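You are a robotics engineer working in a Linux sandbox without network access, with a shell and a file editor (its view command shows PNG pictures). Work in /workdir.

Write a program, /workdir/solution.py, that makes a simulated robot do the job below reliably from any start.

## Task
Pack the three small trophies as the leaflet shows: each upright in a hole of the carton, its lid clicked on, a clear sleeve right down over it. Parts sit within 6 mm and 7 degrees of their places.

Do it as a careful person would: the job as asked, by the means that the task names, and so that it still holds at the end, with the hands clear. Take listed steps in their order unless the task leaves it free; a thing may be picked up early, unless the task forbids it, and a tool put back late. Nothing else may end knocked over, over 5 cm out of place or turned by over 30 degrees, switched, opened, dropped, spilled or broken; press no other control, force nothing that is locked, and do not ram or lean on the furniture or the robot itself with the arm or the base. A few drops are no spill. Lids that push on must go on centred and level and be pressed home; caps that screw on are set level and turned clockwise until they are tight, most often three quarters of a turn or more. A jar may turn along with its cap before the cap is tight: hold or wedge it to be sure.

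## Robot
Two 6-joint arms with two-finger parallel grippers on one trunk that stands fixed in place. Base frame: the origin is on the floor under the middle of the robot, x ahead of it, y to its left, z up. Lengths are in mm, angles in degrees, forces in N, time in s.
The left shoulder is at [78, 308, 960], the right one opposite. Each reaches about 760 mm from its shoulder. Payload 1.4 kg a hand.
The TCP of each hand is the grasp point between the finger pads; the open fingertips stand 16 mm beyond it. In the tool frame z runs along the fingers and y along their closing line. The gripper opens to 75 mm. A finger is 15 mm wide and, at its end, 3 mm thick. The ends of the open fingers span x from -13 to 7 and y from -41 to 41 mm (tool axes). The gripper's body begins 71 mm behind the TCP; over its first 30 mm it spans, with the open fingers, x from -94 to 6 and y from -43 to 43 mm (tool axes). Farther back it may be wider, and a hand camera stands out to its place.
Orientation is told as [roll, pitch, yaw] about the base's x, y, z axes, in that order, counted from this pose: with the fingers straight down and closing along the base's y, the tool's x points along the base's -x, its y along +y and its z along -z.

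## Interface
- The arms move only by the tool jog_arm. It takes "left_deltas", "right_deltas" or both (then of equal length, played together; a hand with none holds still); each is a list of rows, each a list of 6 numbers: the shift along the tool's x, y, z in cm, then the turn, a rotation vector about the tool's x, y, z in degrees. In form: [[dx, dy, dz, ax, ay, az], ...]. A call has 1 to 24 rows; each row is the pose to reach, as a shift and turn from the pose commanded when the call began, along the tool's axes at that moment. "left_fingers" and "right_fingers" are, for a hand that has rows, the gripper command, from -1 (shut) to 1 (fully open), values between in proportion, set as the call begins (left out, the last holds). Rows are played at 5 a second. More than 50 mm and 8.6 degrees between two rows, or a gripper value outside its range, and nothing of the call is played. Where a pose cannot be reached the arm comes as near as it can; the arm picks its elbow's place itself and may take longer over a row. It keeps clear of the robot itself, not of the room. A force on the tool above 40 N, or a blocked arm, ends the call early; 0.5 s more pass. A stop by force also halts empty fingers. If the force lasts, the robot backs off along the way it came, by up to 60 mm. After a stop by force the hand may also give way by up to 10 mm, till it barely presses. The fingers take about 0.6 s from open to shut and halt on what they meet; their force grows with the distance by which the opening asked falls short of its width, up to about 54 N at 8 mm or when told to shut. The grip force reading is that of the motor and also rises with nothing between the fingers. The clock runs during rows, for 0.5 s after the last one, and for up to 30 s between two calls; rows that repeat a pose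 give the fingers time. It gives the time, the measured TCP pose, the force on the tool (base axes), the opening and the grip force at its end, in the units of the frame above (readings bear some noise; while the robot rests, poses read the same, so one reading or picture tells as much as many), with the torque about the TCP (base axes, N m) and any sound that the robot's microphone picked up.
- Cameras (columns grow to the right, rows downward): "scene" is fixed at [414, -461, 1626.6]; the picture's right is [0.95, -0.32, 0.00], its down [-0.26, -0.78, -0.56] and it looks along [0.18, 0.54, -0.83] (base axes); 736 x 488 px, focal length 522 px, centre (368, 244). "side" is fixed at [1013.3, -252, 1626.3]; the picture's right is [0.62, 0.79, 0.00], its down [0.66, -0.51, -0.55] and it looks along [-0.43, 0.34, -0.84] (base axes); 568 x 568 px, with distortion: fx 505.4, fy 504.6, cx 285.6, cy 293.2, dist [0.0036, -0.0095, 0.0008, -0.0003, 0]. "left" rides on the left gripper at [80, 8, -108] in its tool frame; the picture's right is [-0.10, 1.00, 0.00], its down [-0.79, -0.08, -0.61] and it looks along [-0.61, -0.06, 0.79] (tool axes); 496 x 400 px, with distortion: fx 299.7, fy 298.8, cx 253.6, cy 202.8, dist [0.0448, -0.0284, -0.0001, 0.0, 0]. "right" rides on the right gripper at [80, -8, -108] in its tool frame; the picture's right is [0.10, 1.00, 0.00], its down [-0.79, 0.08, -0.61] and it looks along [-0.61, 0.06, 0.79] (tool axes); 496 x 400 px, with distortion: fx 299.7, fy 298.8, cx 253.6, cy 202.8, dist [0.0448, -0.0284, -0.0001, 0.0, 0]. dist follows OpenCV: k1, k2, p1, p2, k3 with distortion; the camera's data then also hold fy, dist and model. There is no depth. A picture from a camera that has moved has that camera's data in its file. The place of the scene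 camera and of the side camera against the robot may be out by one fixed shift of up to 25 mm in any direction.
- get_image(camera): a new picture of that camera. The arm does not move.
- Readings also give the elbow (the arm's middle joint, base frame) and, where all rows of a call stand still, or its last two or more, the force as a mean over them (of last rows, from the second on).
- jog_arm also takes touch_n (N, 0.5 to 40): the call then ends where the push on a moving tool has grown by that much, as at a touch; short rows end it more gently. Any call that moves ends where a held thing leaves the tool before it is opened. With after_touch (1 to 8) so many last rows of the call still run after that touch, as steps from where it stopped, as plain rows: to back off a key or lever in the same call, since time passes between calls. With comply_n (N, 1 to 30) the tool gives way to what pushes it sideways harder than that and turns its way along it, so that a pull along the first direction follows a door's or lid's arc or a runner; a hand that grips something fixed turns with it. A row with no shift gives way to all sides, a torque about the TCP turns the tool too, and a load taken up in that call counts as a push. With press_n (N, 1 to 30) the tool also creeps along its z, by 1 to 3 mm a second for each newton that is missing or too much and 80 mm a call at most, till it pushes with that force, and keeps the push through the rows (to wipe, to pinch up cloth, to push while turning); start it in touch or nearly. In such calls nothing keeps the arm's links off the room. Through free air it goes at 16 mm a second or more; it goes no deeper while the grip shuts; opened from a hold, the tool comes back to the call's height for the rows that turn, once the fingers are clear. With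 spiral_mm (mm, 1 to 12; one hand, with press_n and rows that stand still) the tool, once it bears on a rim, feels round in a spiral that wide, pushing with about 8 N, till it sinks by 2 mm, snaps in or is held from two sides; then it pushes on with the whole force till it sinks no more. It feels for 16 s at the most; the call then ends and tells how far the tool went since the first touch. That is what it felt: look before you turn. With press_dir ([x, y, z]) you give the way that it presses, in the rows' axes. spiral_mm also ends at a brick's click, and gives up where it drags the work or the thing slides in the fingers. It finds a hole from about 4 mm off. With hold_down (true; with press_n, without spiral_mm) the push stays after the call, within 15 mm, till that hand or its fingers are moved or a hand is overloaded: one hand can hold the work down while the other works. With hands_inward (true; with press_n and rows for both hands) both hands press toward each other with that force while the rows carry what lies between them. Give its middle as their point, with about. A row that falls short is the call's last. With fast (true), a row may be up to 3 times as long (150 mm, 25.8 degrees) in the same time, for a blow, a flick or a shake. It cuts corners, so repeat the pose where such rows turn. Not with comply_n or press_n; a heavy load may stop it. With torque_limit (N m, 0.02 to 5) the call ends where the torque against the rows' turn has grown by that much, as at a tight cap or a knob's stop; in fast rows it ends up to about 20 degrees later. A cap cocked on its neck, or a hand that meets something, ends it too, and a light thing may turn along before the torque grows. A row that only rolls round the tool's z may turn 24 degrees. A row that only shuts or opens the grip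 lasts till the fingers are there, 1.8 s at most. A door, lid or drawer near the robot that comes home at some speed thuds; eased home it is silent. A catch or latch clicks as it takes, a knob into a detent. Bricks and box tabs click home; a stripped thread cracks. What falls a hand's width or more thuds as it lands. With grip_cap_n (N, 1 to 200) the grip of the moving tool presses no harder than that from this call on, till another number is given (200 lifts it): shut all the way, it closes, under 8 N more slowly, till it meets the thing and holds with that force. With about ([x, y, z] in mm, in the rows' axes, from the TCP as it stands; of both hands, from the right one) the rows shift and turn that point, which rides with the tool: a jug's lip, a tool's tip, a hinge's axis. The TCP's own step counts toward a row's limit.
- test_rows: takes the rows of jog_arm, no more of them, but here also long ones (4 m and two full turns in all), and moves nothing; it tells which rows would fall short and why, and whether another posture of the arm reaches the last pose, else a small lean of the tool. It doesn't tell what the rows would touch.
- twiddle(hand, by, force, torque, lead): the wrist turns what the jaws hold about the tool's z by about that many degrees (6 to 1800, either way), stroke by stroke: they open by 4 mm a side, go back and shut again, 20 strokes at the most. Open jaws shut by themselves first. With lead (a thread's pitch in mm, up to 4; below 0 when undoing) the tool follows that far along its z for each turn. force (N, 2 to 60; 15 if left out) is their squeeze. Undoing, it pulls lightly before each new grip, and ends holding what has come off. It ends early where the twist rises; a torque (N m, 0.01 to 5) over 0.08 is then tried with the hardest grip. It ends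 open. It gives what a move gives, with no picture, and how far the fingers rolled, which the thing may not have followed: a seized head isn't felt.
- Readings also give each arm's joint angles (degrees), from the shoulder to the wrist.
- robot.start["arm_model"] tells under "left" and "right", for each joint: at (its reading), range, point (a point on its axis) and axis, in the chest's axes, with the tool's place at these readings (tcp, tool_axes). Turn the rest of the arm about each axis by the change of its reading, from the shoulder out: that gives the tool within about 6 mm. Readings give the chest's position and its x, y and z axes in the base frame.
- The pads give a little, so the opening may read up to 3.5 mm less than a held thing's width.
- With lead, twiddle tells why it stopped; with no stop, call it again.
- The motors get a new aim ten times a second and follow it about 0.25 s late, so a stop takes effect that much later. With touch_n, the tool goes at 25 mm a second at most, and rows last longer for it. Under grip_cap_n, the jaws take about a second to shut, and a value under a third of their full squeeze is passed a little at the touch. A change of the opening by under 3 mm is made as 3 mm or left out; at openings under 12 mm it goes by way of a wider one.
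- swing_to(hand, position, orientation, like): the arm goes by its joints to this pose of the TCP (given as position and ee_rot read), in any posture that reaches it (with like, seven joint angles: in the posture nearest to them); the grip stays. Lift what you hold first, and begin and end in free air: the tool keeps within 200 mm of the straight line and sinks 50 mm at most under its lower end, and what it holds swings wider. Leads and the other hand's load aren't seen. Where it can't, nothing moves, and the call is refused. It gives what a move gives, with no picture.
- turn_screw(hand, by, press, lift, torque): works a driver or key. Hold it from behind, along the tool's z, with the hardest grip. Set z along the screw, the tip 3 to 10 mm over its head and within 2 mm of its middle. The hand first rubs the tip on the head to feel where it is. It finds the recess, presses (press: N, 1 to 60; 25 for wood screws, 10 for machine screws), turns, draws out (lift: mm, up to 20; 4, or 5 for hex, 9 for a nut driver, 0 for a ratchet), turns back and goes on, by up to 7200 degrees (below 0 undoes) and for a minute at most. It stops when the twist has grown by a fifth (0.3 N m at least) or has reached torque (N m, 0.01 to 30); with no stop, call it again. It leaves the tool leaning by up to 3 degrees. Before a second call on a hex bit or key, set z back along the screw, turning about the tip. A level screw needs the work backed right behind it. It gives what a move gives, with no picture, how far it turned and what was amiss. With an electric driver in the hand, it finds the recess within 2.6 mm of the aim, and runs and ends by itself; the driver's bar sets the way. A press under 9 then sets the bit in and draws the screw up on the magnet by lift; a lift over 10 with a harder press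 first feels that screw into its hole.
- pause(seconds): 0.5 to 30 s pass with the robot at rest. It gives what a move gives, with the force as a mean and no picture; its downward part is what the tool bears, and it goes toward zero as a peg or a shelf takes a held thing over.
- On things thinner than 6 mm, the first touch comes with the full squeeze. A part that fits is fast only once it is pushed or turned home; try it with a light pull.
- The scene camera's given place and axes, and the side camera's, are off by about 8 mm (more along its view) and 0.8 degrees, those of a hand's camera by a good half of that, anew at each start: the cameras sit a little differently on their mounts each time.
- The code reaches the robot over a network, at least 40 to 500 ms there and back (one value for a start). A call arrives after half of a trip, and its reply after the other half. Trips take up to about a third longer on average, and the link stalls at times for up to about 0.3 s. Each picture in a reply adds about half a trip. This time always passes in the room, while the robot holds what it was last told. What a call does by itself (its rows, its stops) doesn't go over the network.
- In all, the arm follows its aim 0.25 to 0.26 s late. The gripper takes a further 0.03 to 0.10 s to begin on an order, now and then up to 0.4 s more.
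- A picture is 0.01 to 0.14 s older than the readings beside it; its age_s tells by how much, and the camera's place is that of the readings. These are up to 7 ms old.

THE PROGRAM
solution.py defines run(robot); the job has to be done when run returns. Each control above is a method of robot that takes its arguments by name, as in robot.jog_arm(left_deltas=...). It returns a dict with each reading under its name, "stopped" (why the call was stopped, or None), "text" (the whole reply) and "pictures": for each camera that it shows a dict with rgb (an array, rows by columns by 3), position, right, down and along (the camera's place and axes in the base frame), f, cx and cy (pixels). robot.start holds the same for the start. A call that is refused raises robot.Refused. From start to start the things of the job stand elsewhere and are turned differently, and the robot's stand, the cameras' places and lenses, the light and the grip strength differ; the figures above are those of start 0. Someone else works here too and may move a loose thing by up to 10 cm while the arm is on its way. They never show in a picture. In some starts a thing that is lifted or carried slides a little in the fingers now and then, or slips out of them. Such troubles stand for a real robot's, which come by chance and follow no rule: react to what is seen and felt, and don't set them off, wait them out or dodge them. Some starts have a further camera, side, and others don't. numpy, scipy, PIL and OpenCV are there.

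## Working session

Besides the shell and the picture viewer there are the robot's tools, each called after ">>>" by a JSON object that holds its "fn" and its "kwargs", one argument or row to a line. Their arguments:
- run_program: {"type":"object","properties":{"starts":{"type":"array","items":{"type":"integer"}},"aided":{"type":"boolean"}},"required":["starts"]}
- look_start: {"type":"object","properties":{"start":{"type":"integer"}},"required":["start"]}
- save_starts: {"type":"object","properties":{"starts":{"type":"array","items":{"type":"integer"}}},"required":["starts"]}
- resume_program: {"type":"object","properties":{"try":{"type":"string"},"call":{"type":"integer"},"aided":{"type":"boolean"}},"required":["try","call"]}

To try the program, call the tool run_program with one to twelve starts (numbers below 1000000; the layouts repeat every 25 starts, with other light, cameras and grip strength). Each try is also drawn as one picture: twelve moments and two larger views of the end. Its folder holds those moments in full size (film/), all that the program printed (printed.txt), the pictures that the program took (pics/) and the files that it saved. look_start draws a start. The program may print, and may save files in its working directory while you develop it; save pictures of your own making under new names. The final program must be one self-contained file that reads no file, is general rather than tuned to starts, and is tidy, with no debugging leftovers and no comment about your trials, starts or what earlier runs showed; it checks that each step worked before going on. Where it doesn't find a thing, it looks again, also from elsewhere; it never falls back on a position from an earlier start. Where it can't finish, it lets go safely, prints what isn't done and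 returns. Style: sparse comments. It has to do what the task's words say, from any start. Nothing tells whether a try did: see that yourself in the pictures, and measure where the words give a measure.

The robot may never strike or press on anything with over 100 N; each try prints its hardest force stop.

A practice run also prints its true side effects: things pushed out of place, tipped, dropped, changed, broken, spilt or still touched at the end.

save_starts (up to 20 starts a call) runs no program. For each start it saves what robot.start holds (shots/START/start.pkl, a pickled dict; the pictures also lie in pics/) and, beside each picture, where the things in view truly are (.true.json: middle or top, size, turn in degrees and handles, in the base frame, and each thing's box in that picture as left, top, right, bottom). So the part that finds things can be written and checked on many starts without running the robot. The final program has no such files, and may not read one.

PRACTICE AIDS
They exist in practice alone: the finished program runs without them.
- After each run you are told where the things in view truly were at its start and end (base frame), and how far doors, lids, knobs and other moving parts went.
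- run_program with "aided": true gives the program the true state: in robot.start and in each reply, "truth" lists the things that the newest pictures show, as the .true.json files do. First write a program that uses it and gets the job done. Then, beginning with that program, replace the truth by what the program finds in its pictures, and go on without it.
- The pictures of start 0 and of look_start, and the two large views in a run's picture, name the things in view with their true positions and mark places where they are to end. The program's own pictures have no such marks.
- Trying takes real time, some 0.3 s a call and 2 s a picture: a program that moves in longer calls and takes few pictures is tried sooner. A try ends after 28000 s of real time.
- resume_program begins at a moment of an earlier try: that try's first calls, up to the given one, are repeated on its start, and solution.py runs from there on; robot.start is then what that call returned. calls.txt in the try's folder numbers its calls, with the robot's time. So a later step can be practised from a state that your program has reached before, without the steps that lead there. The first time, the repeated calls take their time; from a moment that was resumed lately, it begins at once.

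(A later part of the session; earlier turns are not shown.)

View /workdir/v.png

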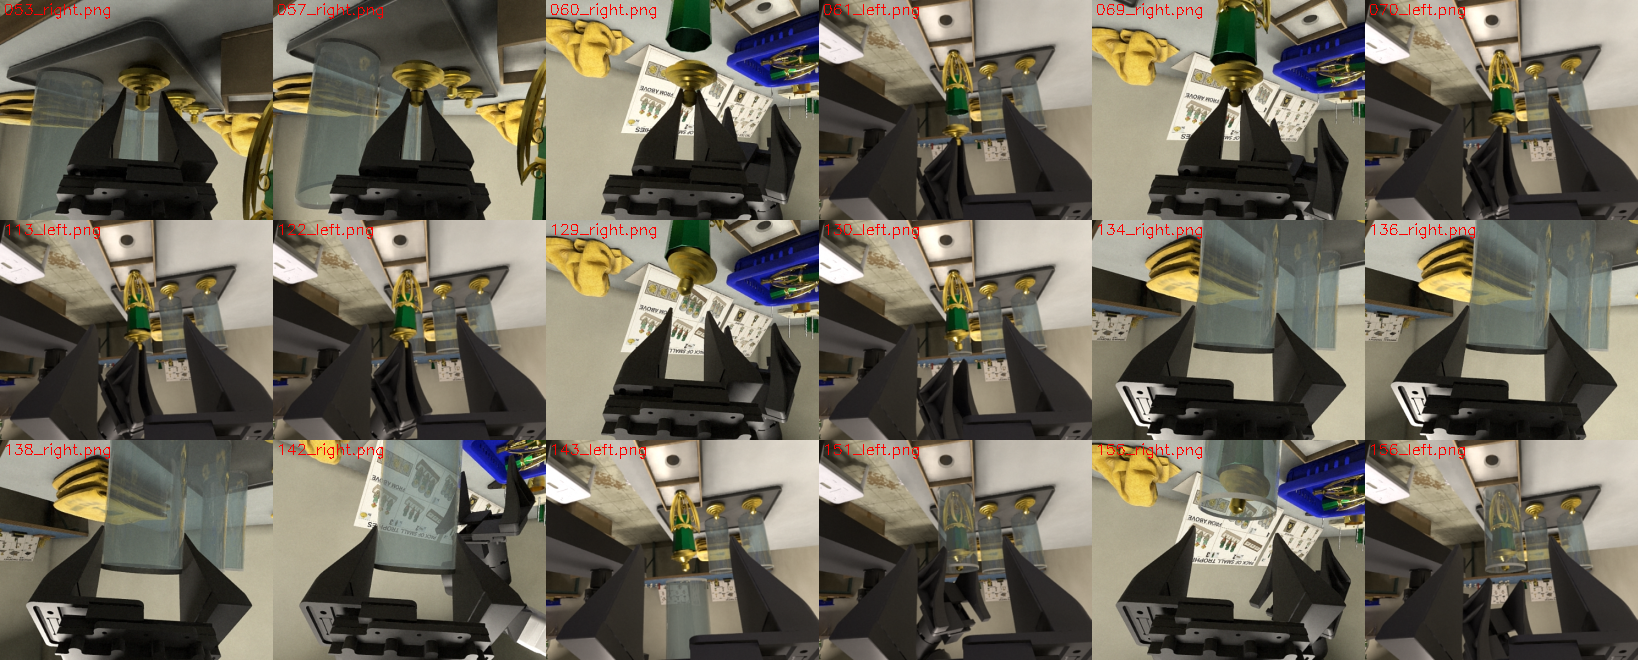

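```bash
cd /workdir && ls && wc -l src/*.py *.py
```

```text
__pycache__
aid.py
ba.pkl
ba.py
base0.py
base1.py
build.sh
c1.py
c2.py
c3.py
cal.pkl
cal2.pkl
common.py
dev.py
exp.py
geo.py
geo2.py
geo3.py
geo4.py
kin.py
ld.py
lg.sh
pics
runs
sfm.py
sheet.py
shots
solution.py
src
start0
t1.py
t_cal.py
v.png
v2.png
vis0.py
x24.npy
   136 src/a_geom.py
   178 src/b_arm.py
   220 src/c_calib.py
   139 src/e_plan.py
    37 aid.py
    34 ba.py
    23 base0.py
    51 base1.py
    32 c1.py
    12 c2.py
    30 c3.py
     8 common.py
    24 dev.py
    30 exp.py
    29 geo.py
    12 geo2.py
    24 geo3.py
    15 geo4.py
    31 kin.py
    16 ld.py
    71 sfm.py
    14 sheet.py
   764 solution.py
    14 t1.py
    22 t_cal.py
    75 vis0.py
  2041 total
```

```bash
cd /workdir && cat src/a_geom.py src/b_arm.py
```

```text
"""Packs three small trophies: each upright in a hole of the carton, its lid clicked on, a sleeve over it.

Lengths are in mm and angles in degrees. Poses are 4x4 matrices, often stacked. A part's own frame
has its origin in the middle of its foot and z along its axis.
"""
import itertools

import cv2
import numpy as np
from numpy.linalg import inv, norm
from scipy import ndimage, sparse
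from scipy.sparse.csgraph import connected_components
from scipy.spatial.transform import Rotation

CELL_PITCH, CELL_HALF, CELL_FLOOR, CARTON_TOP, HOLE_FLOOR = 81.0, 39.0, 29.0, 38.0, 4.5
TROPHY_HEIGHT, LID_PLUG, SLEEVE_HEIGHT, SLEEVE_RADIUS = 149.0, 4.0, 160.0, 36.5
TRAY_FLOOR, CRATE_FLOOR = 4.0, 8.0

# Turned parts as stacks of cones: (lower height, its radius, upper height, its radius).
SHAPES = {
    "trophy": [(0, 8.5, 27, 8.5), (27, 9, 65, 22), (65, 22, 112, 29), (112, 18.5, 149, 21.6)],
    "lid": [(0, 17, 4, 17), (4, 24, 8, 24), (8, 20, 18, 8), (18, 7, 37, 7)],
    "sleeve": [(0, SLEEVE_RADIUS, SLEEVE_HEIGHT, SLEEVE_RADIUS)],
}
# A finger along the tool's z: its thickness, and how far it extends along the tool's -x.
FINGER_Z = np.array([-71.0, -55, -45, -30, -14, 0, 17])
FINGER_THICK = np.array([24.0, 24, 20.5, 14, 7, 4, 2.5])
FINGER_BACK = np.array([90.0, 80, 54, 36, 24, 15, 8])
OPEN = 75.0


class Trouble(Exception):
    """A step did not work out."""


# ---------------------------------------------------------------- geometry

def pose(rotation=np.eye(3), position=(0, 0, 0)):
    rotation, position = np.asarray(rotation), np.asarray(position)
    out = np.zeros(np.broadcast_shapes(rotation.shape[:-2], position.shape[:-1]) + (4, 4))
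    out[..., :3, :3], out[..., :3, 3], out[..., 3, 3] = rotation, position, 1
    return out


def vec(*parts):
    return np.stack(np.broadcast_arrays(*parts), -1).astype(float)


def unit(v):
    return v / (norm(v, axis=-1, keepdims=True) + 1e-12)


def shift(x=0.0, y=0.0, z=0.0):
    return pose(position=vec(x, y, z))


def turn(axis, angle):
    angle = np.radians(angle)
    i, j = {"x": (1, 2), "y": (2, 0), "z": (0, 1)}[axis]
    out = np.tile(np.eye(4), np.shape(angle) + (1, 1))
    out[..., i, i] = out[..., j, j] = np.cos(angle)
    out[..., j, i], out[..., i, j] = np.sin(angle), -np.sin(angle)
    return out


def from_step(step):
    return pose(Rotation.from_rotvec(step[..., 3:], degrees=True).as_matrix(), step[..., :3])


def to_step(frame):
    return np.concatenate([frame[..., :3, 3], Rotation.from_matrix(frame[..., :3, :3]).as_rotvec(degrees=True)], -1)


def place(frame, points):
    return points @ np.swapaxes(frame[..., :3, :3], -1, -2) + frame[..., None, :3, 3]


def along(frame, height):
    return frame[..., :3, 3] + height * frame[..., :3, 2]


def lean(frame):
    return np.degrees(np.arccos(np.clip(frame[..., 2, 2], -1, 1)))


def heading(v):
    return np.degrees(np.arctan2(v[..., 1], v[..., 0]))


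def grid(*axes):
    return [a.ravel() for a in np.meshgrid(*axes, indexing="ij")]


def outside(*excess):
    """Signed distance to a solid, from the distances beyond its mutually square faces."""
    return np.sqrt(sum(np.maximum(e, 0) ** 2 for e in excess)) + np.minimum(np.maximum.reduce(excess), 0)


def hand_distance(points, gap):
    x, y, z = points[..., 0], np.abs(points[..., 1]), points[..., 2]
    thick, back = np.interp(z, FINGER_Z, FINGER_THICK), np.interp(z, FINGER_Z, FINGER_BACK)
    return np.minimum.reduce([
        outside(np.maximum(x - 7, 0.75 * (-back - x)), np.maximum(gap / 2 - y, y - gap / 2 - thick), np.abs(z + 27) - 44),
        outside(np.abs(x + 44) - 50, y - 43, np.abs(z + 75) - 11),
        outside(np.hypot(x + 44, y) - 30, np.abs(z + 140) - 56),
        outside(np.abs(x) - 94, y - 14, np.abs(z + 117) - 8),
        norm(vec(x - 87, np.maximum(y - 9, 0), z + 117), axis=-1) - 18])


class Thing:
    def __init__(self, kind, frame):
        self.kind, self.frame = kind, frame
        self.seat = None

    def distance(self, points):
        x, y, z = np.moveaxis(place(inv(self.frame), points), -1, 0)
        if self.kind == "carton":
            return outside(np.abs(x) - 123, np.abs(y) - 42, z - CARTON_TOP)
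        if self.kind == "crate":
            edge = np.maximum(np.abs(x) - 150, np.abs(y) - 115)
            return np.minimum(outside(np.maximum(edge, -edge - np.interp(z, [0, 60], [27, 16])), z - 60), outside(edge, z - CRATE_FLOOR))
        radius = np.hypot(x, y)
        return np.minimum.reduce([outside(radius - np.interp(z, [z0, z1], [r0, r1]), np.maximum(z0 - z, z - z1))
                                  for z0, r0, z1, r1 in SHAPES[self.kind]])

    def skin(self):
        rings = [(z, np.interp(z, [z0, z1], [r0, r1])) for z0, r0, z1, r1 in SHAPES[self.kind]
                 for z in np.linspace(z0, z1, 2 + int((z1 - z0) / 40))]
        a = np.radians(np.arange(0, 360, 45))
        return np.vstack([vec(r * np.cos(a), r * np.sin(a), z) for z, r in rings])

    @property
    def middle(self):
        return along(self.frame, SHAPES[self.kind][-1][2] / 2 if self.kind in SHAPES else 30)


# ---------------------------------------------------------------- arms

class Arm:
    """One arm. `motor` holds the angles that it reads, `q` the angles that its links truly have."""

    MASSES = np.array([0, 1.47, 0.98, 0.47, 0.4, 0.7])
    SAG = np.array([0, 0.02, 0.03, 0.3, 0.3, 0])
    PLAY_UNDER_LOAD = np.array([0, 0.12, 0.12, 0.12, 0.08, 0.03])
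    PLAY_IN_MOTION = np.array([0.12, 0, 0, 0, 0.02, 0.04])
    FRICTION_LAG = np.array([0.13, 0.3, 0.2, 0.2, 0.2, 0.15])

    def __init__(self, robot, side):
        self.robot, self.side = robot, side
        self.sign = 1 if side == "right" else -1
        model, joints = robot.start["arm_model"][side], [0, 1, 3, 4, 5, 6]
        self.limits = np.array(model["range"])[joints]
        self.base = np.array([*model["point"][0][:2], round(robot.start["chest position"][2])])
        self.offsets, self.mount_error, self.slack = np.zeros(6), np.zeros(6), np.zeros(6)
        self.motor = self.held = self.hold = None
        self.read(robot.start)
        self.aim = self.motor.copy()
        self.nominal_mount = inv(self.forward(self.motor)) @ camera_frame(robot.start["pictures"][side])

    def links(self, q):
        q = np.moveaxis(q, -1, 0)
        hip = pose(position=self.base) @ turn("z", self.sign * q[0])
        upper = hip @ shift(20) @ turn("y", q[1])
        fore = upper @ shift(z=264) @ turn("y", q[2] - 90)
        wrist = fore @ shift(245, 0, 60) @ turn("y", q[3] - 90)
        knuckle = wrist @ shift(z=-74.1) @ turn("x", self.sign * (90 - q[4]))
        return hip, upper, fore, wrist, knuckle, knuckle @ turn("z", -self.sign * q[5]) @ turn("y", 180)

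    def forward(self, q):
        return self.links(q)[-1] @ shift(44, 0, 166.3)

    def inverse(self, tool):
        centre = (tool @ shift(-44, 0, -166.3))[..., :3, 3] - self.base
        yaw = heading(centre)
        m = turn("z", -yaw) @ tool @ turn("y", 180)
        pitch = np.arctan2(m[..., 0, 2], m[..., 2, 2])
        out = np.hypot(centre[..., 0], centre[..., 1]) - 20 + 74.1 * np.sin(pitch)
        up = centre[..., 2] + 74.1 * np.cos(pitch)
        upper, fore = 264.0, np.hypot(245, 60)
        bend = np.arccos(np.clip((out ** 2 + up ** 2 - upper ** 2 - fore ** 2) / (2 * upper * fore), -1, 1))
        shoulder = np.arctan2(out, up) - np.arctan2(fore * np.sin(bend), upper + fore * np.cos(bend))
        elbow = bend + np.arctan2(60, 245)
        return np.degrees(vec(np.radians(self.sign * yaw), shoulder, elbow, pitch + np.pi - shoulder - elbow,
                              np.pi / 2 + self.sign * np.arcsin(np.clip(m[..., 1, 2], -1, 1)),
                              -self.sign * np.arctan2(m[..., 1, 0], m[..., 1, 1])))

    def room(self, q):
        """Degrees left to the nearest joint stop, stretched elbow or folded wrist."""
        low = np.maximum(self.limits[:, 0] + self.offsets + 1, [-80, -50, 30, -90, 20, -180])
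        high = np.minimum(self.limits[:, 1] + self.offsets - 1, [95, 180, 165, 180, 160, 180])
        return np.minimum(q - low, high - q).min(-1)

    def axes(self, q):
        links = self.links(q)
        ways = [(2, self.sign), (1, 1), (1, 1), (1, 1), (0, -self.sign), (2, self.sign)]
        return np.array([f[:3, k] * s for f, (k, s) in zip(links, ways)]), np.array([f[:3, 3] for f in links])

    def droop(self, q):
        axes, at = self.axes(q)
        centres = [at[0], (at[1] + at[2]) / 2, (at[2] + at[3]) / 2, (at[3] + at[4]) / 2, at[4], along(self.links(q)[-1], 76)]
        weights = vec(0, 0, -9.81e-3 * self.MASSES)
        load = np.array([axes[i] @ np.cross(centres[i:] - at[i], weights[i:]).sum(0) for i in range(6)])
        return self.SAG * load + self.PLAY_UNDER_LOAD * np.tanh(load / 0.05)

    def read(self, reply):
        rotation = Rotation.from_euler("xyz", reply[self.side + "_ee_rot"], degrees=True).as_matrix()
        self.gap, self.force = reply[self.side + "_finger_gap"], np.array(reply[self.side + "_contact_force"])
        self.note(pose(rotation, reply[self.side + "_position"]) @ turn("y", 180))

    def note(self, tool):
        motor = self.inverse(tool)
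        if self.motor is not None:
            self.slack = np.clip(self.slack + (motor - self.motor) / 0.13, -1, 1)
        self.motor = motor
        self.bent = motor + self.droop(motor) - self.PLAY_IN_MOTION * self.slack
        if self.held:
            self.held.frame = self.tool @ self.hold

    @property
    def q(self):
        return self.bent + self.offsets

    @property
    def tool(self):
        return self.forward(self.q)

    @property
    def mount(self):
        return self.nominal_mount @ from_step(self.mount_error)

    def take(self, thing):
        self.held, self.hold = thing, inv(self.tool) @ thing.frame

    def hand_balls(self, gap):
        balls = [(x, s * (gap / 2 + y), z, 1) for z, thick, back in zip(FINGER_Z, FINGER_THICK, FINGER_BACK)
                 for s in (-1, 1) for x, y in ((6, 1), (6, thick - 1), (1 - back, 1), (-back / 2, thick - 1))]
        balls += [(x, y, -76, 12) for x in (-82, -44, -6) for y in (-31, 0, 31)]
        balls += [(-44, 0, z, 31) for z in (-105, -135, -166)] + [(-82, 0, -100, 15)]
        return np.array(balls + [(x, -self.sign * x / 10, -117, r) for x, r in ((10, 10), (35, 10), (60, 10), (87, 18))])

    def arm_balls(self, q):
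        _, upper, fore, wrist, _, _ = self.links(q)
        centres = [place(upper, vec(0, 0, [130, 200, 264])), place(fore, vec([50, 100, 150, 200, 245], 0, 60)),
                   place(wrist, vec([40, 40, 75], 0, [-20, -74, -74]))]
        return np.concatenate(centres, -2), np.array([45, 45, 55, 45, 38, 38, 38, 45, 40, 38, 36])

    def balls(self, q, gap, load=np.zeros((0, 3))):
        hand = np.vstack([self.hand_balls(gap), np.pad(load, [(0, 0), (0, 1)])])
        centres, radii = self.arm_balls(q)
        return np.concatenate([place(self.forward(q), hand[:, :3]), centres], -2), np.r_[hand[:, 3], radii]

    def distance(self, points, q=None, gap=None):
        q = self.q if q is None else q
        centres, radii = self.arm_balls(q)
        hand = hand_distance(place(inv(self.forward(q)), points), self.gap if gap is None else gap)
        square = (points ** 2).sum(-1)[..., None] - 2 * points @ centres.T + (centres ** 2).sum(-1)
        return np.minimum(hand, (np.sqrt(np.maximum(square, 0)) - radii).min(-1))

    def send(self, aims, gap=None, **options):
        """Plays motor angles as rows; returns the last reply."""
        for first in range(0, len(aims), 24):
            chunk = np.array(aims[first:first + 24])
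            rows = to_step(inv(self.forward(self.aim)) @ self.forward(chunk)) / [10, 10, 10, 1, 1, 1]
            options[self.side + "_deltas"] = rows.round(4).tolist()
            if gap is not None:
                options[self.side + "_fingers"] = float(np.clip(2 * gap / OPEN - 1, -1, 1))
            reply = self.robot.jog_arm(**options)
            self.read(reply)
            self.aim = chunk[-1]
            if "out of reach" in reply["text"]:
                reply["stopped"] = "out of reach"
            if reply["stopped"]:
                self.aim = self.motor.copy()
                break
        return reply

    def follow(self, path, pace=1.0, gap=None):
        """Moves through a list of link angles, straight in joint space."""
        aims, last = [], self.aim
        for before, q in zip([self.q, *path], path):
            aim = q - self.offsets - self.droop(q) + (self.FRICTION_LAG + self.PLAY_IN_MOTION) * np.tanh((q - before) / 0.2)
            probe = self.forward(np.linspace(last, aim, 9))
            steps = to_step(inv(probe[:-1]) @ probe[1:]) * 8
            size = max(norm(steps[:, :3], axis=1).max() / 40, norm(steps[:, 3:], axis=1).max() / 8, np.abs(aim - last).max() / 10)
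            aims += list(np.linspace(last, aim, int(size / pace) + 2)[1:])
            last = aim
        aims.insert(-1, 0.7 * last + 0.3 * ([self.aim] + aims)[-2])
        reply = self.send(aims, gap)
        if reply["stopped"] or np.abs(self.motor - self.aim).max() > 6:
            self.aim = self.motor.copy()
            raise Trouble(f"the {self.side} arm was held up ({reply['stopped']})")

    def line(self, goal, start=None):
        start = self.tool if start is None else start
        step = to_step(inv(start) @ goal)
        count = int(max(norm(step[:3]) / 12, norm(step[3:]) / 4)) + 1
        return self.inverse(start @ from_step(np.linspace(0, 1, count + 1)[1:, None] * step))

    def glide(self, goal, pace=0.4, gap=None):
        path = self.line(goal)
        if self.room(path).min() < -8:
            raise Trouble(f"the {self.side} arm cannot reach")
        self.follow(list(path), pace, gap)

    def settle(self, goal, point=(0, 0, 0), within=1.0, tries=5):
        """Nudges the aim until a point of the tool rests where the goal has it."""
        target, point = self.inverse(goal), np.array([point], float)
        for _ in range(tries):
            miss = (place(goal, point) - place(self.tool, point))[0]
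            if norm(miss * [1, 1, 0.6]) < within and norm(to_step(inv(goal) @ self.tool)[3:]) < 1:
                return
            self.send([self.aim + np.clip(target - self.q, -1, 1)])
```

```bash
cd /workdir && cat src/c_calib.py src/e_plan.py
```

```text
# ---------------------------------------------------------------- pictures and calibration

def camera_frame(picture):
    axes = np.array([picture["right"], picture["down"], picture["along"]]).T
    return pose(Rotation.from_matrix(axes).as_matrix(), picture["position"])


def sample(image, pixels, how=cv2.INTER_LINEAR):
    flat = np.nan_to_num(pixels).reshape(-1, pixels.shape[-2], 2).astype(np.float32)
    return cv2.remap(image, flat, None, how).reshape(pixels.shape[:-1] + image.shape[2:])


def ramp(value, low, high):
    return np.clip((value - low) / (high - low), 0, 1)


GREEN, GOLD, BLUE, WHITE, BROWN, CLEAR, RIM = range(7)


class View:
    """An undistorted picture of a hand camera, with the state of both arms as it was taken."""

    def __init__(self, picture, arm, other):
        self.lens = np.array([[picture["f"], 0, picture["cx"] - 0.5], [0, picture.get("fy", picture["f"]), picture["cy"] - 0.5], [0, 0, 1]])
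        self.rgb = cv2.undistort(np.ascontiguousarray(picture["rgb"], np.uint8), self.lens, np.array(picture.get("dist", np.zeros(5))))
        arm.note(camera_frame(picture) @ inv(arm.nominal_mount))
        self.arm, self.bent, self.gap = arm, arm.bent, arm.gap
        self.other, self.other_bent, self.other_gap = other, other.bent, other.gap
        self.spots = self.cached = None

    @property
    def frame(self):
        return self.arm.forward(self.bent + self.arm.offsets) @ self.arm.mount

    def pixels(self, seen):
        return (seen @ self.lens.T)[..., :2] / np.maximum(seen[..., 2:], 1e-3)

    def project(self, points):
        return self.pixels(place(inv(self.frame), points))

    def rays(self, pixels):
        return unit(vec(pixels[..., 0], pixels[..., 1], 1) @ inv(self.lens).T @ self.frame[:3, :3].T)

    def on_plane(self, pixels, height):
        eye, rays = self.frame[:3, 3], self.rays(pixels)
        return eye + rays * (height - eye[2]) / np.minimum(rays[..., 2:], -1e-3)

    def free(self, margin):
        """Mask of the pixels that the camera's own hand leaves free."""
        mask = np.zeros(self.rgb.shape[:2], np.uint8)
        mask[2:-2, 2:-2] = 1
        blocks = [vec(*grid([-94, 7], [-62, 62], [-64, -90]))]
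        for s, i in itertools.product((-1, 1), range(len(FINGER_Z) - 1)):
            blocks.append(np.vstack([vec([7, 7, -FINGER_BACK[k]], s * (self.gap / 2 + np.array([0, FINGER_THICK[k], 0])), FINGER_Z[k])
                                     for k in (i, i + 1)]))
        for block in blocks:
            corners = self.pixels(place(inv(self.arm.mount), block))
            cv2.fillConvexPoly(mask, cv2.convexHull(corners.round().astype(np.int32)), 0)
        mask[2:] = np.minimum.accumulate(mask[2:], 0)
        return cv2.erode(mask, np.ones((2 * margin + 1,) * 2, np.uint8))

    def layers(self):
        """The smoothed picture, how well each pixel matches each colour, and the free mask."""
        if self.cached is None:
            smooth, free = cv2.GaussianBlur(self.rgb.astype(np.float32), (0, 0), 0.7), self.free(2)
            top = smooth.max(2)
            grey = (top - smooth.min(2) < 0.3 * top) & (top > 60) & (top < 240) & (free > 0)
            cast = np.median(smooth[grey] / smooth[grey].mean(1, keepdims=True), 0) if grey.sum() > 2000 else 1
            r, g, b = np.moveaxis(smooth / cast, -1, 0)
            warm = (np.minimum(r, g) - b) / (top + 15)
            colours = [ramp((g - np.maximum(r, 0.85 * b) - 0.03 * g) / (g + 12), 0.08, 0.3),
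                       np.maximum(ramp(warm, 0.2, 0.38) * ramp(r / (g + 1), 0.85, 0.97), ramp(r, 235, 250) * ramp(warm, 0.03, 0.12)),
                       ramp((b - np.maximum(r, g)) / (b + 12), 0.12, 0.35),
                       ramp(b / np.percentile(b[free > 0], 97), 0.3, 0.9) * ramp(warm, 0.22, 0.1),
                       ramp((r - b) / (r + 12), 0.1, 0.3)]
            self.cached = smooth, np.dstack(colours + [0 * r, 0 * r]).astype(np.float16), free.astype(np.float32)
        return self.cached

    def colour(self, which):
        return self.layers()[1][..., which].astype(np.float32)

    def features(self):
        if self.spots is None:
            sift = cv2.SIFT_create(900, contrastThreshold=0.012, enable_precise_upscale=True)
            points, marks = sift.detectAndCompute(cv2.cvtColor(self.rgb, cv2.COLOR_RGB2GRAY), self.free(8))
            keep = [i for i, p in enumerate(points) if p.size < 9]
            self.spots = np.array([points[i].pt for i in keep]).reshape(-1, 2)
            self.marks = np.sqrt(marks[keep] / marks[keep].sum(1, keepdims=True)) if keep else np.zeros((0, 128))
        return self.spots, self.marks


class Calibration:
    """Finds joint offsets and camera mounts that make the hand cameras' pictures agree with each other."""

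    SPREAD = np.tile([1, 1, 1, 3, 3, 3, 5, 5, 8, 0.5, 0.5, 0.5], 2)
    # The outer edge of a finger as its camera sees it: height along the tool's z, thickness.
    FINGER_EDGE = np.array([[12, 2.3], [-13, 6.9], [-44, 20.1], [-54, 23.45]])

    def __init__(self, arms):
        self.arms, self.views, self.matches, self.finger_edges = arms, [], [], {}

    def add(self, view):
        spots, marks = view.features()
        if len(spots) < 10:
            return
        starts = np.cumsum([0] + [len(v.spots) for v in self.views])
        rays, eye, mine = view.rays(spots), view.frame[:3, 3], np.arange(len(spots))
        for start, earlier in zip(starts, self.views):
            base = eye - earlier.frame[:3, 3]
            likeness = marks @ earlier.marks.T
            theirs = likeness.argmax(1)
            best, good = likeness[mine, theirs], likeness.argmax(0)[theirs] == mine
            likeness[mine, theirs] = 0
            good &= 1 - best < 0.55 * (1 - likeness.max(1))
            good &= np.abs((unit(np.cross(base, rays)) * earlier.rays(earlier.spots[theirs])).sum(1)) < 0.2
            if good.sum() >= 6 and norm(base) > 15:
                self.matches.append(np.c_[starts[-1] + mine[good], start + theirs[good]])
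        self.views.append(view)

    def measure_fingers(self, arm, views):
        """Places the camera on its hand by the open fingers, which stand out in the mean of many pictures."""
        mean = cv2.GaussianBlur(np.mean([v.rgb.max(2) for v in views], 0).astype(np.float32), (0, 0), 0.7)
        edge = np.vstack([np.linspace(a, b, 12)[1:-1] for a, b in zip(self.FINGER_EDGE, self.FINGER_EDGE[1:])])
        slope = np.repeat(np.diff(self.FINGER_EDGE, axis=0), 10, 0)
        half, pixels = views[0].gap / 2, views[0].pixels
        points = np.vstack([vec(7, s * (half + edge[:, 1]), edge[:, 0]) for s in (-1, 1)] + [vec(7, [-half - 0.5, half + 0.5] * 3, 13.8)])
        tangents = unit(np.vstack([vec(0, slope[:, 1], s * slope[:, 0]) for s in (-1, 1)] + [vec(0, np.ones(6), 0)]))

        def outline(error):
            to_camera = inv(arm.nominal_mount @ from_step(error))
            at = pixels(place(to_camera, points))
            return at, unit(pixels(place(to_camera, points + tangents)) - at)[..., ::-1] * [1, -1]

        errors = vec(*grid(np.arange(-14, 14.1, 1), np.arange(-14, 14.1, 1), np.arange(-24, 24.1, 2)), 0, 0, 0)
        at, normals = outline(errors)
        error = errors[np.tanh((sample(mean, at + 3 * normals) - sample(mean, at - 3 * normals)) / 40).sum(1).argmax()]
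        for reach in (5, 2.5):
            at, normals = outline(error)
            steps = np.arange(-reach, reach + 0.01, 0.1)
            lines = at[:, None] + normals[:, None] * steps[:, None]
            rise = sample(mean, lines + normals[:, None], cv2.INTER_CUBIC) - sample(mean, lines - normals[:, None], cv2.INTER_CUBIC)
            found = at + normals * steps[rise.argmax(1), None]

            def misses(error, found=found, normals=normals):
                return ((outline(error)[0] - found) * normals).sum(-1)

            for _ in range(4):
                miss = misses(error)
                slopes = (misses(error + 1e-3 * np.eye(6)[:3]) - miss).T * 1e3
                weights = 1 / (1 + (3 * miss / reach) ** 2)
                error = error - np.r_[np.linalg.solve(slopes.T * weights @ slopes, slopes.T * weights @ miss), 0, 0, 0]
        if np.median(np.abs(misses(error))) < 0.8:
            arm.mount_error, self.finger_edges[arm] = error, misses

    def solve(self, gates):
        """Bundle adjustment; `gates` are the shrinking pixel errors up to which a match counts."""
        if not self.matches:
            raise Trouble("the hand cameras' pictures have nothing in common")
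        matches = np.vstack(self.matches)
        owner = np.repeat(np.arange(len(self.views)), [len(v.spots) for v in self.views])
        seen = np.vstack([(v.spots - v.lens[:2, 2]) / np.diag(v.lens)[:2] for v in self.views])
        bent, side = np.array([v.bent for v in self.views]), np.array([self.arms.index(v.arm) for v in self.views])
        x = np.concatenate([np.r_[arm.offsets, arm.mount_error] for arm in self.arms])

        def cameras(x):
            out = np.zeros((len(bent), 4, 4))
            for k, (arm, own) in enumerate(zip(self.arms, x.reshape(2, 12))):
                out[side == k] = arm.forward(bent[side == k] + own[:6]) @ arm.nominal_mount @ from_step(own[6:])
            return out

        for gate in gates:
            frames = cameras(x)[owner]
            rays, eyes = unit(np.einsum("nij,nj->ni", frames[:, :3, :3], vec(*seen.T, 1))), frames[:, :3, 3]
            first, second = (np.cross(eyes[matches[:, 0]] - eyes[matches[:, 1]], rays[m]) for m in matches.T)
            off = 300 * (first * rays[matches[:, 1]]).sum(1) / np.sqrt((first ** 2 + second ** 2).sum(1))
            good = matches[np.abs(off) < gate]
            if len(good) < 30:
                raise Trouble("the hand cameras' pictures do not agree")
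            if gate > 4:
                used, track = good.ravel(), np.repeat(np.arange(len(good)), 2)
            else:
                labels = connected_components(sparse.coo_matrix((np.ones(len(good)), good.T), (len(seen),) * 2), directed=False)[1]
                used = np.unique(good)
                track = np.unique(labels[used], return_inverse=True)[1]
            gather = sparse.csr_matrix((np.ones(len(used)), (track, np.arange(len(used)))))

            def per_track(square, right):
                square, right = ((gather @ a.reshape(len(used), -1)).reshape(-1, *a.shape[1:]) for a in (square, right))
                return np.linalg.solve(square + 1e-9 * np.eye(3), right)[track]

            def reproject(x):
                frames = cameras(x)[owner[used]]
                local = np.einsum("nji,nj->ni", frames[:, :3, :3], points - frames[:, :3, 3])
                return 300 * (local[:, :2] / local[:, 2:] - seen[used]), local

            across, pull = np.eye(3) - rays[used, :, None] * rays[used, None, :], np.ones((len(used), 1, 1))
            for _ in range(4):
                points = per_track(across * pull, across @ eyes[used, :, None] * pull)[..., 0]
                miss, local = reproject(x)
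                trust = (local[:, 2] > 80) * (local[:, 2] < 4000) / (1 + (miss ** 2).sum(1) / (gate / 3) ** 2)
                pull = (trust * (300 / np.maximum(local[:, 2], 80)) ** 2 + 1e-6)[:, None, None]
            by_point = np.concatenate([np.tile(np.eye(2), (len(used), 1, 1)), -(local[:, :2] / local[:, 2:])[..., None]], -1)
            by_point = 300 / local[:, 2, None, None] * by_point @ frames[used, :3, :3].transpose(0, 2, 1)
            system = np.stack([(reproject(x + e)[0] - miss) * 1e3 for e in 1e-3 * np.eye(24)] + [miss], -1)
            by_point, system = (a * np.sqrt(trust)[:, None, None] for a in (by_point, system))
            flipped = by_point.transpose(0, 2, 1)
            rows = [(system - by_point @ per_track(flipped @ by_point, flipped @ system)).reshape(-1, 25), np.c_[np.eye(24), x] / self.SPREAD[:, None]]
            for arm, misses in self.finger_edges.items():
                own = 12 * self.arms.index(arm) + np.arange(6, 12)
                edge = misses(x[own])
                block = np.zeros((len(edge), 25))
                block[:, own], block[:, 24] = (misses(x[own] + 1e-3 * np.eye(6)) - edge).T * 1e3, edge
                rows.append(block / np.sqrt(1 + edge ** 2)[:, None])
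            rows = np.vstack(rows)
            x -= np.linalg.solve(rows[:, :24].T @ rows[:, :24], rows[:, :24].T @ rows[:, 24])
        for arm, own in zip(self.arms, x.reshape(2, 12)):
            arm.offsets, arm.mount_error = own[:6], own[6:]
        return np.median(norm(miss, axis=1)), trust.sum()


# ---------------------------------------------------------------- planning

def grip(height, tilt, azimuth=0.0, depth=0.0):
    """The tool in a part's frame: on its axis, closing across it, tilted away from pointing down it."""
    return shift(z=height) @ turn("z", azimuth) @ turn("y", 180 - np.asarray(tilt)) @ shift(z=depth)


def holds(height, tilts, depth):
    return vec(height, np.r_[tilts, -np.array(tilts)[np.array(tilts) > 0]], depth)


# Ways to hold a part, as rows of height, tilt and depth: to set it in its place, and merely to carry it.
SETTING_HOLDS = {"trophy": holds(141, range(0, 91, 5), -2), "lid": holds(32, range(0, 66, 3), -8), "sleeve": holds(143, range(0, 91, 5), 0)}
CARRYING_HOLDS = {"trophy": np.vstack([holds(139, range(40, 141, 5), -3), holds(13, range(50, 141, 5), -10)]),
                  "lid": np.zeros((0, 3)), "sleeve": holds(80, range(45, 136, 10), 0)}
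APPROACH_GAP = {"trophy": 60.0, "lid": 32.0, "sleeve": OPEN}


class Space:
    """What stands where, and how the arms get round it."""

    def __init__(self, arms):
        self.arms, self.things, self.table, self.carton, self.crate = arms, [], None, None, None
        self.random = np.random.default_rng(0)

    def other(self, arm):
        return self.arms[arm is self.arms[0]]

    def all(self, kind):
        return [t for t in self.things if t.kind == kind]

    def distance(self, points, skip=()):
        """Distance to the table, the robot's stand, the things and the unexplored space round them."""
        x, y, z = np.moveaxis(place(inv(self.crate.frame), points), -1, 0)
        out = np.minimum.reduce([z, outside(points[..., 0] - 135, points[..., 2] - 905),
                                 outside(points[..., 0] - 110, np.abs(points[..., 1]) - 130),
                                 outside(440 - np.abs(x - 275), z - 75), outside(x - 340, 165 + 0.25 * z - y, z - 270)])
        for thing in self.things:
            if thing not in skip:
                near = norm(points - thing.middle, axis=-1) < (170 if thing.kind in SHAPES else 280)
                out[near] = np.minimum(out[near], thing.distance(points[near]))
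        return out

    def clearance(self, arm, q, gap=None, load=None, skip=(), alone=False):
        """The least distance of an arm and its load (thing, hold) from all else, for a stack of postures."""
        thing, hold = load or (arm.held, arm.hold)
        points, radii = arm.balls(q, arm.gap if gap is None else gap, place(hold, thing.skin()) if thing else np.zeros((0, 3)))
        distance = self.distance(points, [thing, *skip])
        if not alone:
            distance = np.minimum(distance, self.other(arm).distance(points))
        return (distance - radii).min(-1)

    def route(self, arm, goal, gap=None, margin=22.0):
        """Postures that lead to the goal; the margin shrinks toward ends that lie close to something."""
        ends = np.array([arm.q, goal])
        marks = vec([0, 87, -44, 0], 0, [0, -117, -166, 100])
        tight, at = self.clearance(arm, ends, gap), place(arm.forward(ends), marks)

        def free(q):
            away = norm(place(arm.forward(q), marks)[:, None] - at, axis=-1).max(-1)
            return self.clearance(arm, q, gap) > np.minimum((tight - 2 + 0.15 * away).min(1), margin)

        def joined(a, b):
            return free(np.linspace(a, b, 7)[1:-1]).all() and free(np.linspace(a, b, int(np.abs(a - b).sum() / 2.5) + 3)).all()

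        if joined(*ends):
            return [goal]
        tools = arm.forward(ends)
        back, up = grid([0, 40, 90], [0, 40, 90, 160])
        vias = [arm.inverse(shift(z=up) @ tool @ shift(z=-back)) for tool in tools]
        blend = ends[0] + self.random.random((240, 1)) * (ends[1] - ends[0])
        vias = np.vstack(vias + [blend + self.random.random((240, 1)) * self.random.normal([0, -35, 0, 0, 0, 0], [25, 20, 30, 40, 15, 15], (240, 6))])
        vias = vias[arm.room(vias) > 0]
        vias = vias[free(vias)]
        lengths = norm((vias[:, None] - ends) * [1, 1, 1, 0.6, 0.5, 0.3], axis=-1)
        reached = [[], []]
        for via in vias[np.argsort(lengths.sum(1))][:90]:
            sees = [joined(end, via) for end in ends]
            if all(sees):
                return [via, goal]
            for k in np.flatnonzero(sees):
                reached[k].append(via)
                for partner in reached[1 - k][-3:]:
                    if joined(via, partner):
                        return [partner, via, goal] if k else [via, partner, goal]
        if margin > 10:
            return self.route(arm, goal, gap, 8.0)
        raise Trouble(f"no free way for the {arm.side} arm")

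    def travel(self, arm, goal, gap=None):
        arm.follow(self.route(arm, goal, None if gap is None else max(gap, arm.gap)), 0.7 if arm.held else 1.0, gap)

    def park(self, arm):
        rest = np.array([-12, -15, 95, 60, 90, 0.0])
        if np.abs(arm.q - rest).max() > 3:
            self.travel(arm, rest)

    def rate(self, arm, thing, frame, rows, lift):
        """For each hold on a part at this frame: its cost (infinite if it can't be done) and the best tool pose."""
        height, tilt, depth = rows.T[..., None]
        level = shift(*frame[:3, 3]) @ turn("z", heading(frame[:3, 2])) @ turn("y", lean(frame))
        tools = level @ grip(height, tilt, np.arange(0, 360, 5), depth)
        q, raised = arm.inverse(tools), arm.inverse(shift(z=lift) @ tools)
        room = np.minimum(arm.room(q), arm.room(raised))
        roll = np.abs(tools[..., 2, 1])
        able = (room > -7) & (roll < 0.45)
        cost = np.full(able.shape, np.inf)
        if able.any():
            clear = self.clearance(arm, q[able], APPROACH_GAP[thing.kind], (None, None), [thing], alone=True)
            cost[able] = np.where(clear > 0.5, 12 / (np.abs(clear) + 2), np.inf) + np.exp(-room[able] / 10) + 8 * roll[able]
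        best = cost.argmin(1)
        return cost.min(1), tools[np.arange(len(rows)), best]

    def meeting(self, thing, giver, given, given_cost, taker, taken, taken_cost):
        """Draws poses at which one hand can take a part from the other; returns the giver's hold and both tools."""
        draw, count, found = self.random, 60000, []
        mine, theirs = (draw.choice(len(c), count, p=np.exp(2 * (c.min() - c)) / np.exp(2 * (c.min() - c)).sum()) for c in (given_cost, taken_cost))
        spots = place(self.crate.frame, draw.uniform([-80, -60, 110], [420, 130, 300], (count, 3)))
        frames = pose(position=spots) @ turn("z", draw.uniform(0, 360, count)) @ turn("y", draw.uniform(10, 130, count)) @ shift(z=-100)
        gives = frames @ turn("z", draw.uniform(0, 360, count)) @ given[mine]
        takes = frames @ turn("z", draw.uniform(0, 360, count)) @ taken[theirs]
        room = np.minimum(giver.room(giver.inverse(gives)), taker.room(taker.inverse(takes)))
        cost = given_cost[mine] + taken_cost[theirs] + 2 * np.exp(-room / 15) + (spots[:, 2] - self.table) / 200
        cost[(room < 5) | (np.abs(given[mine, 2, 3] - taken[theirs, 2, 3]) < 40)] = np.inf
        gap = APPROACH_GAP[thing.kind]
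        for i in np.argsort(cost)[:min(150, np.isfinite(cost).sum())]:
            giving, taking = giver.inverse(gives[i] @ shift(z=[0, -45])), taker.inverse(takes[i] @ shift(z=[0, -45]))
            if min(giver.room(giving).min(), taker.room(taking).min()) < 0:
                continue
            points, radii = taker.balls(taking, gap)
            apart = min((giver.distance(points, q, gap) - radii).min() for q in giving)
            if apart > 10 and min(self.clearance(giver, giving, gap, (thing, inv(given[mine[i]])), alone=True).min(),
                                  self.clearance(taker, taking, gap, (None, None), [thing], alone=True).min()) > 18:
                found.append((cost[i] + 25 / apart, i))
        if found:
            i = min(found)[1]
            return mine[i], gives[i], takes[i]
```

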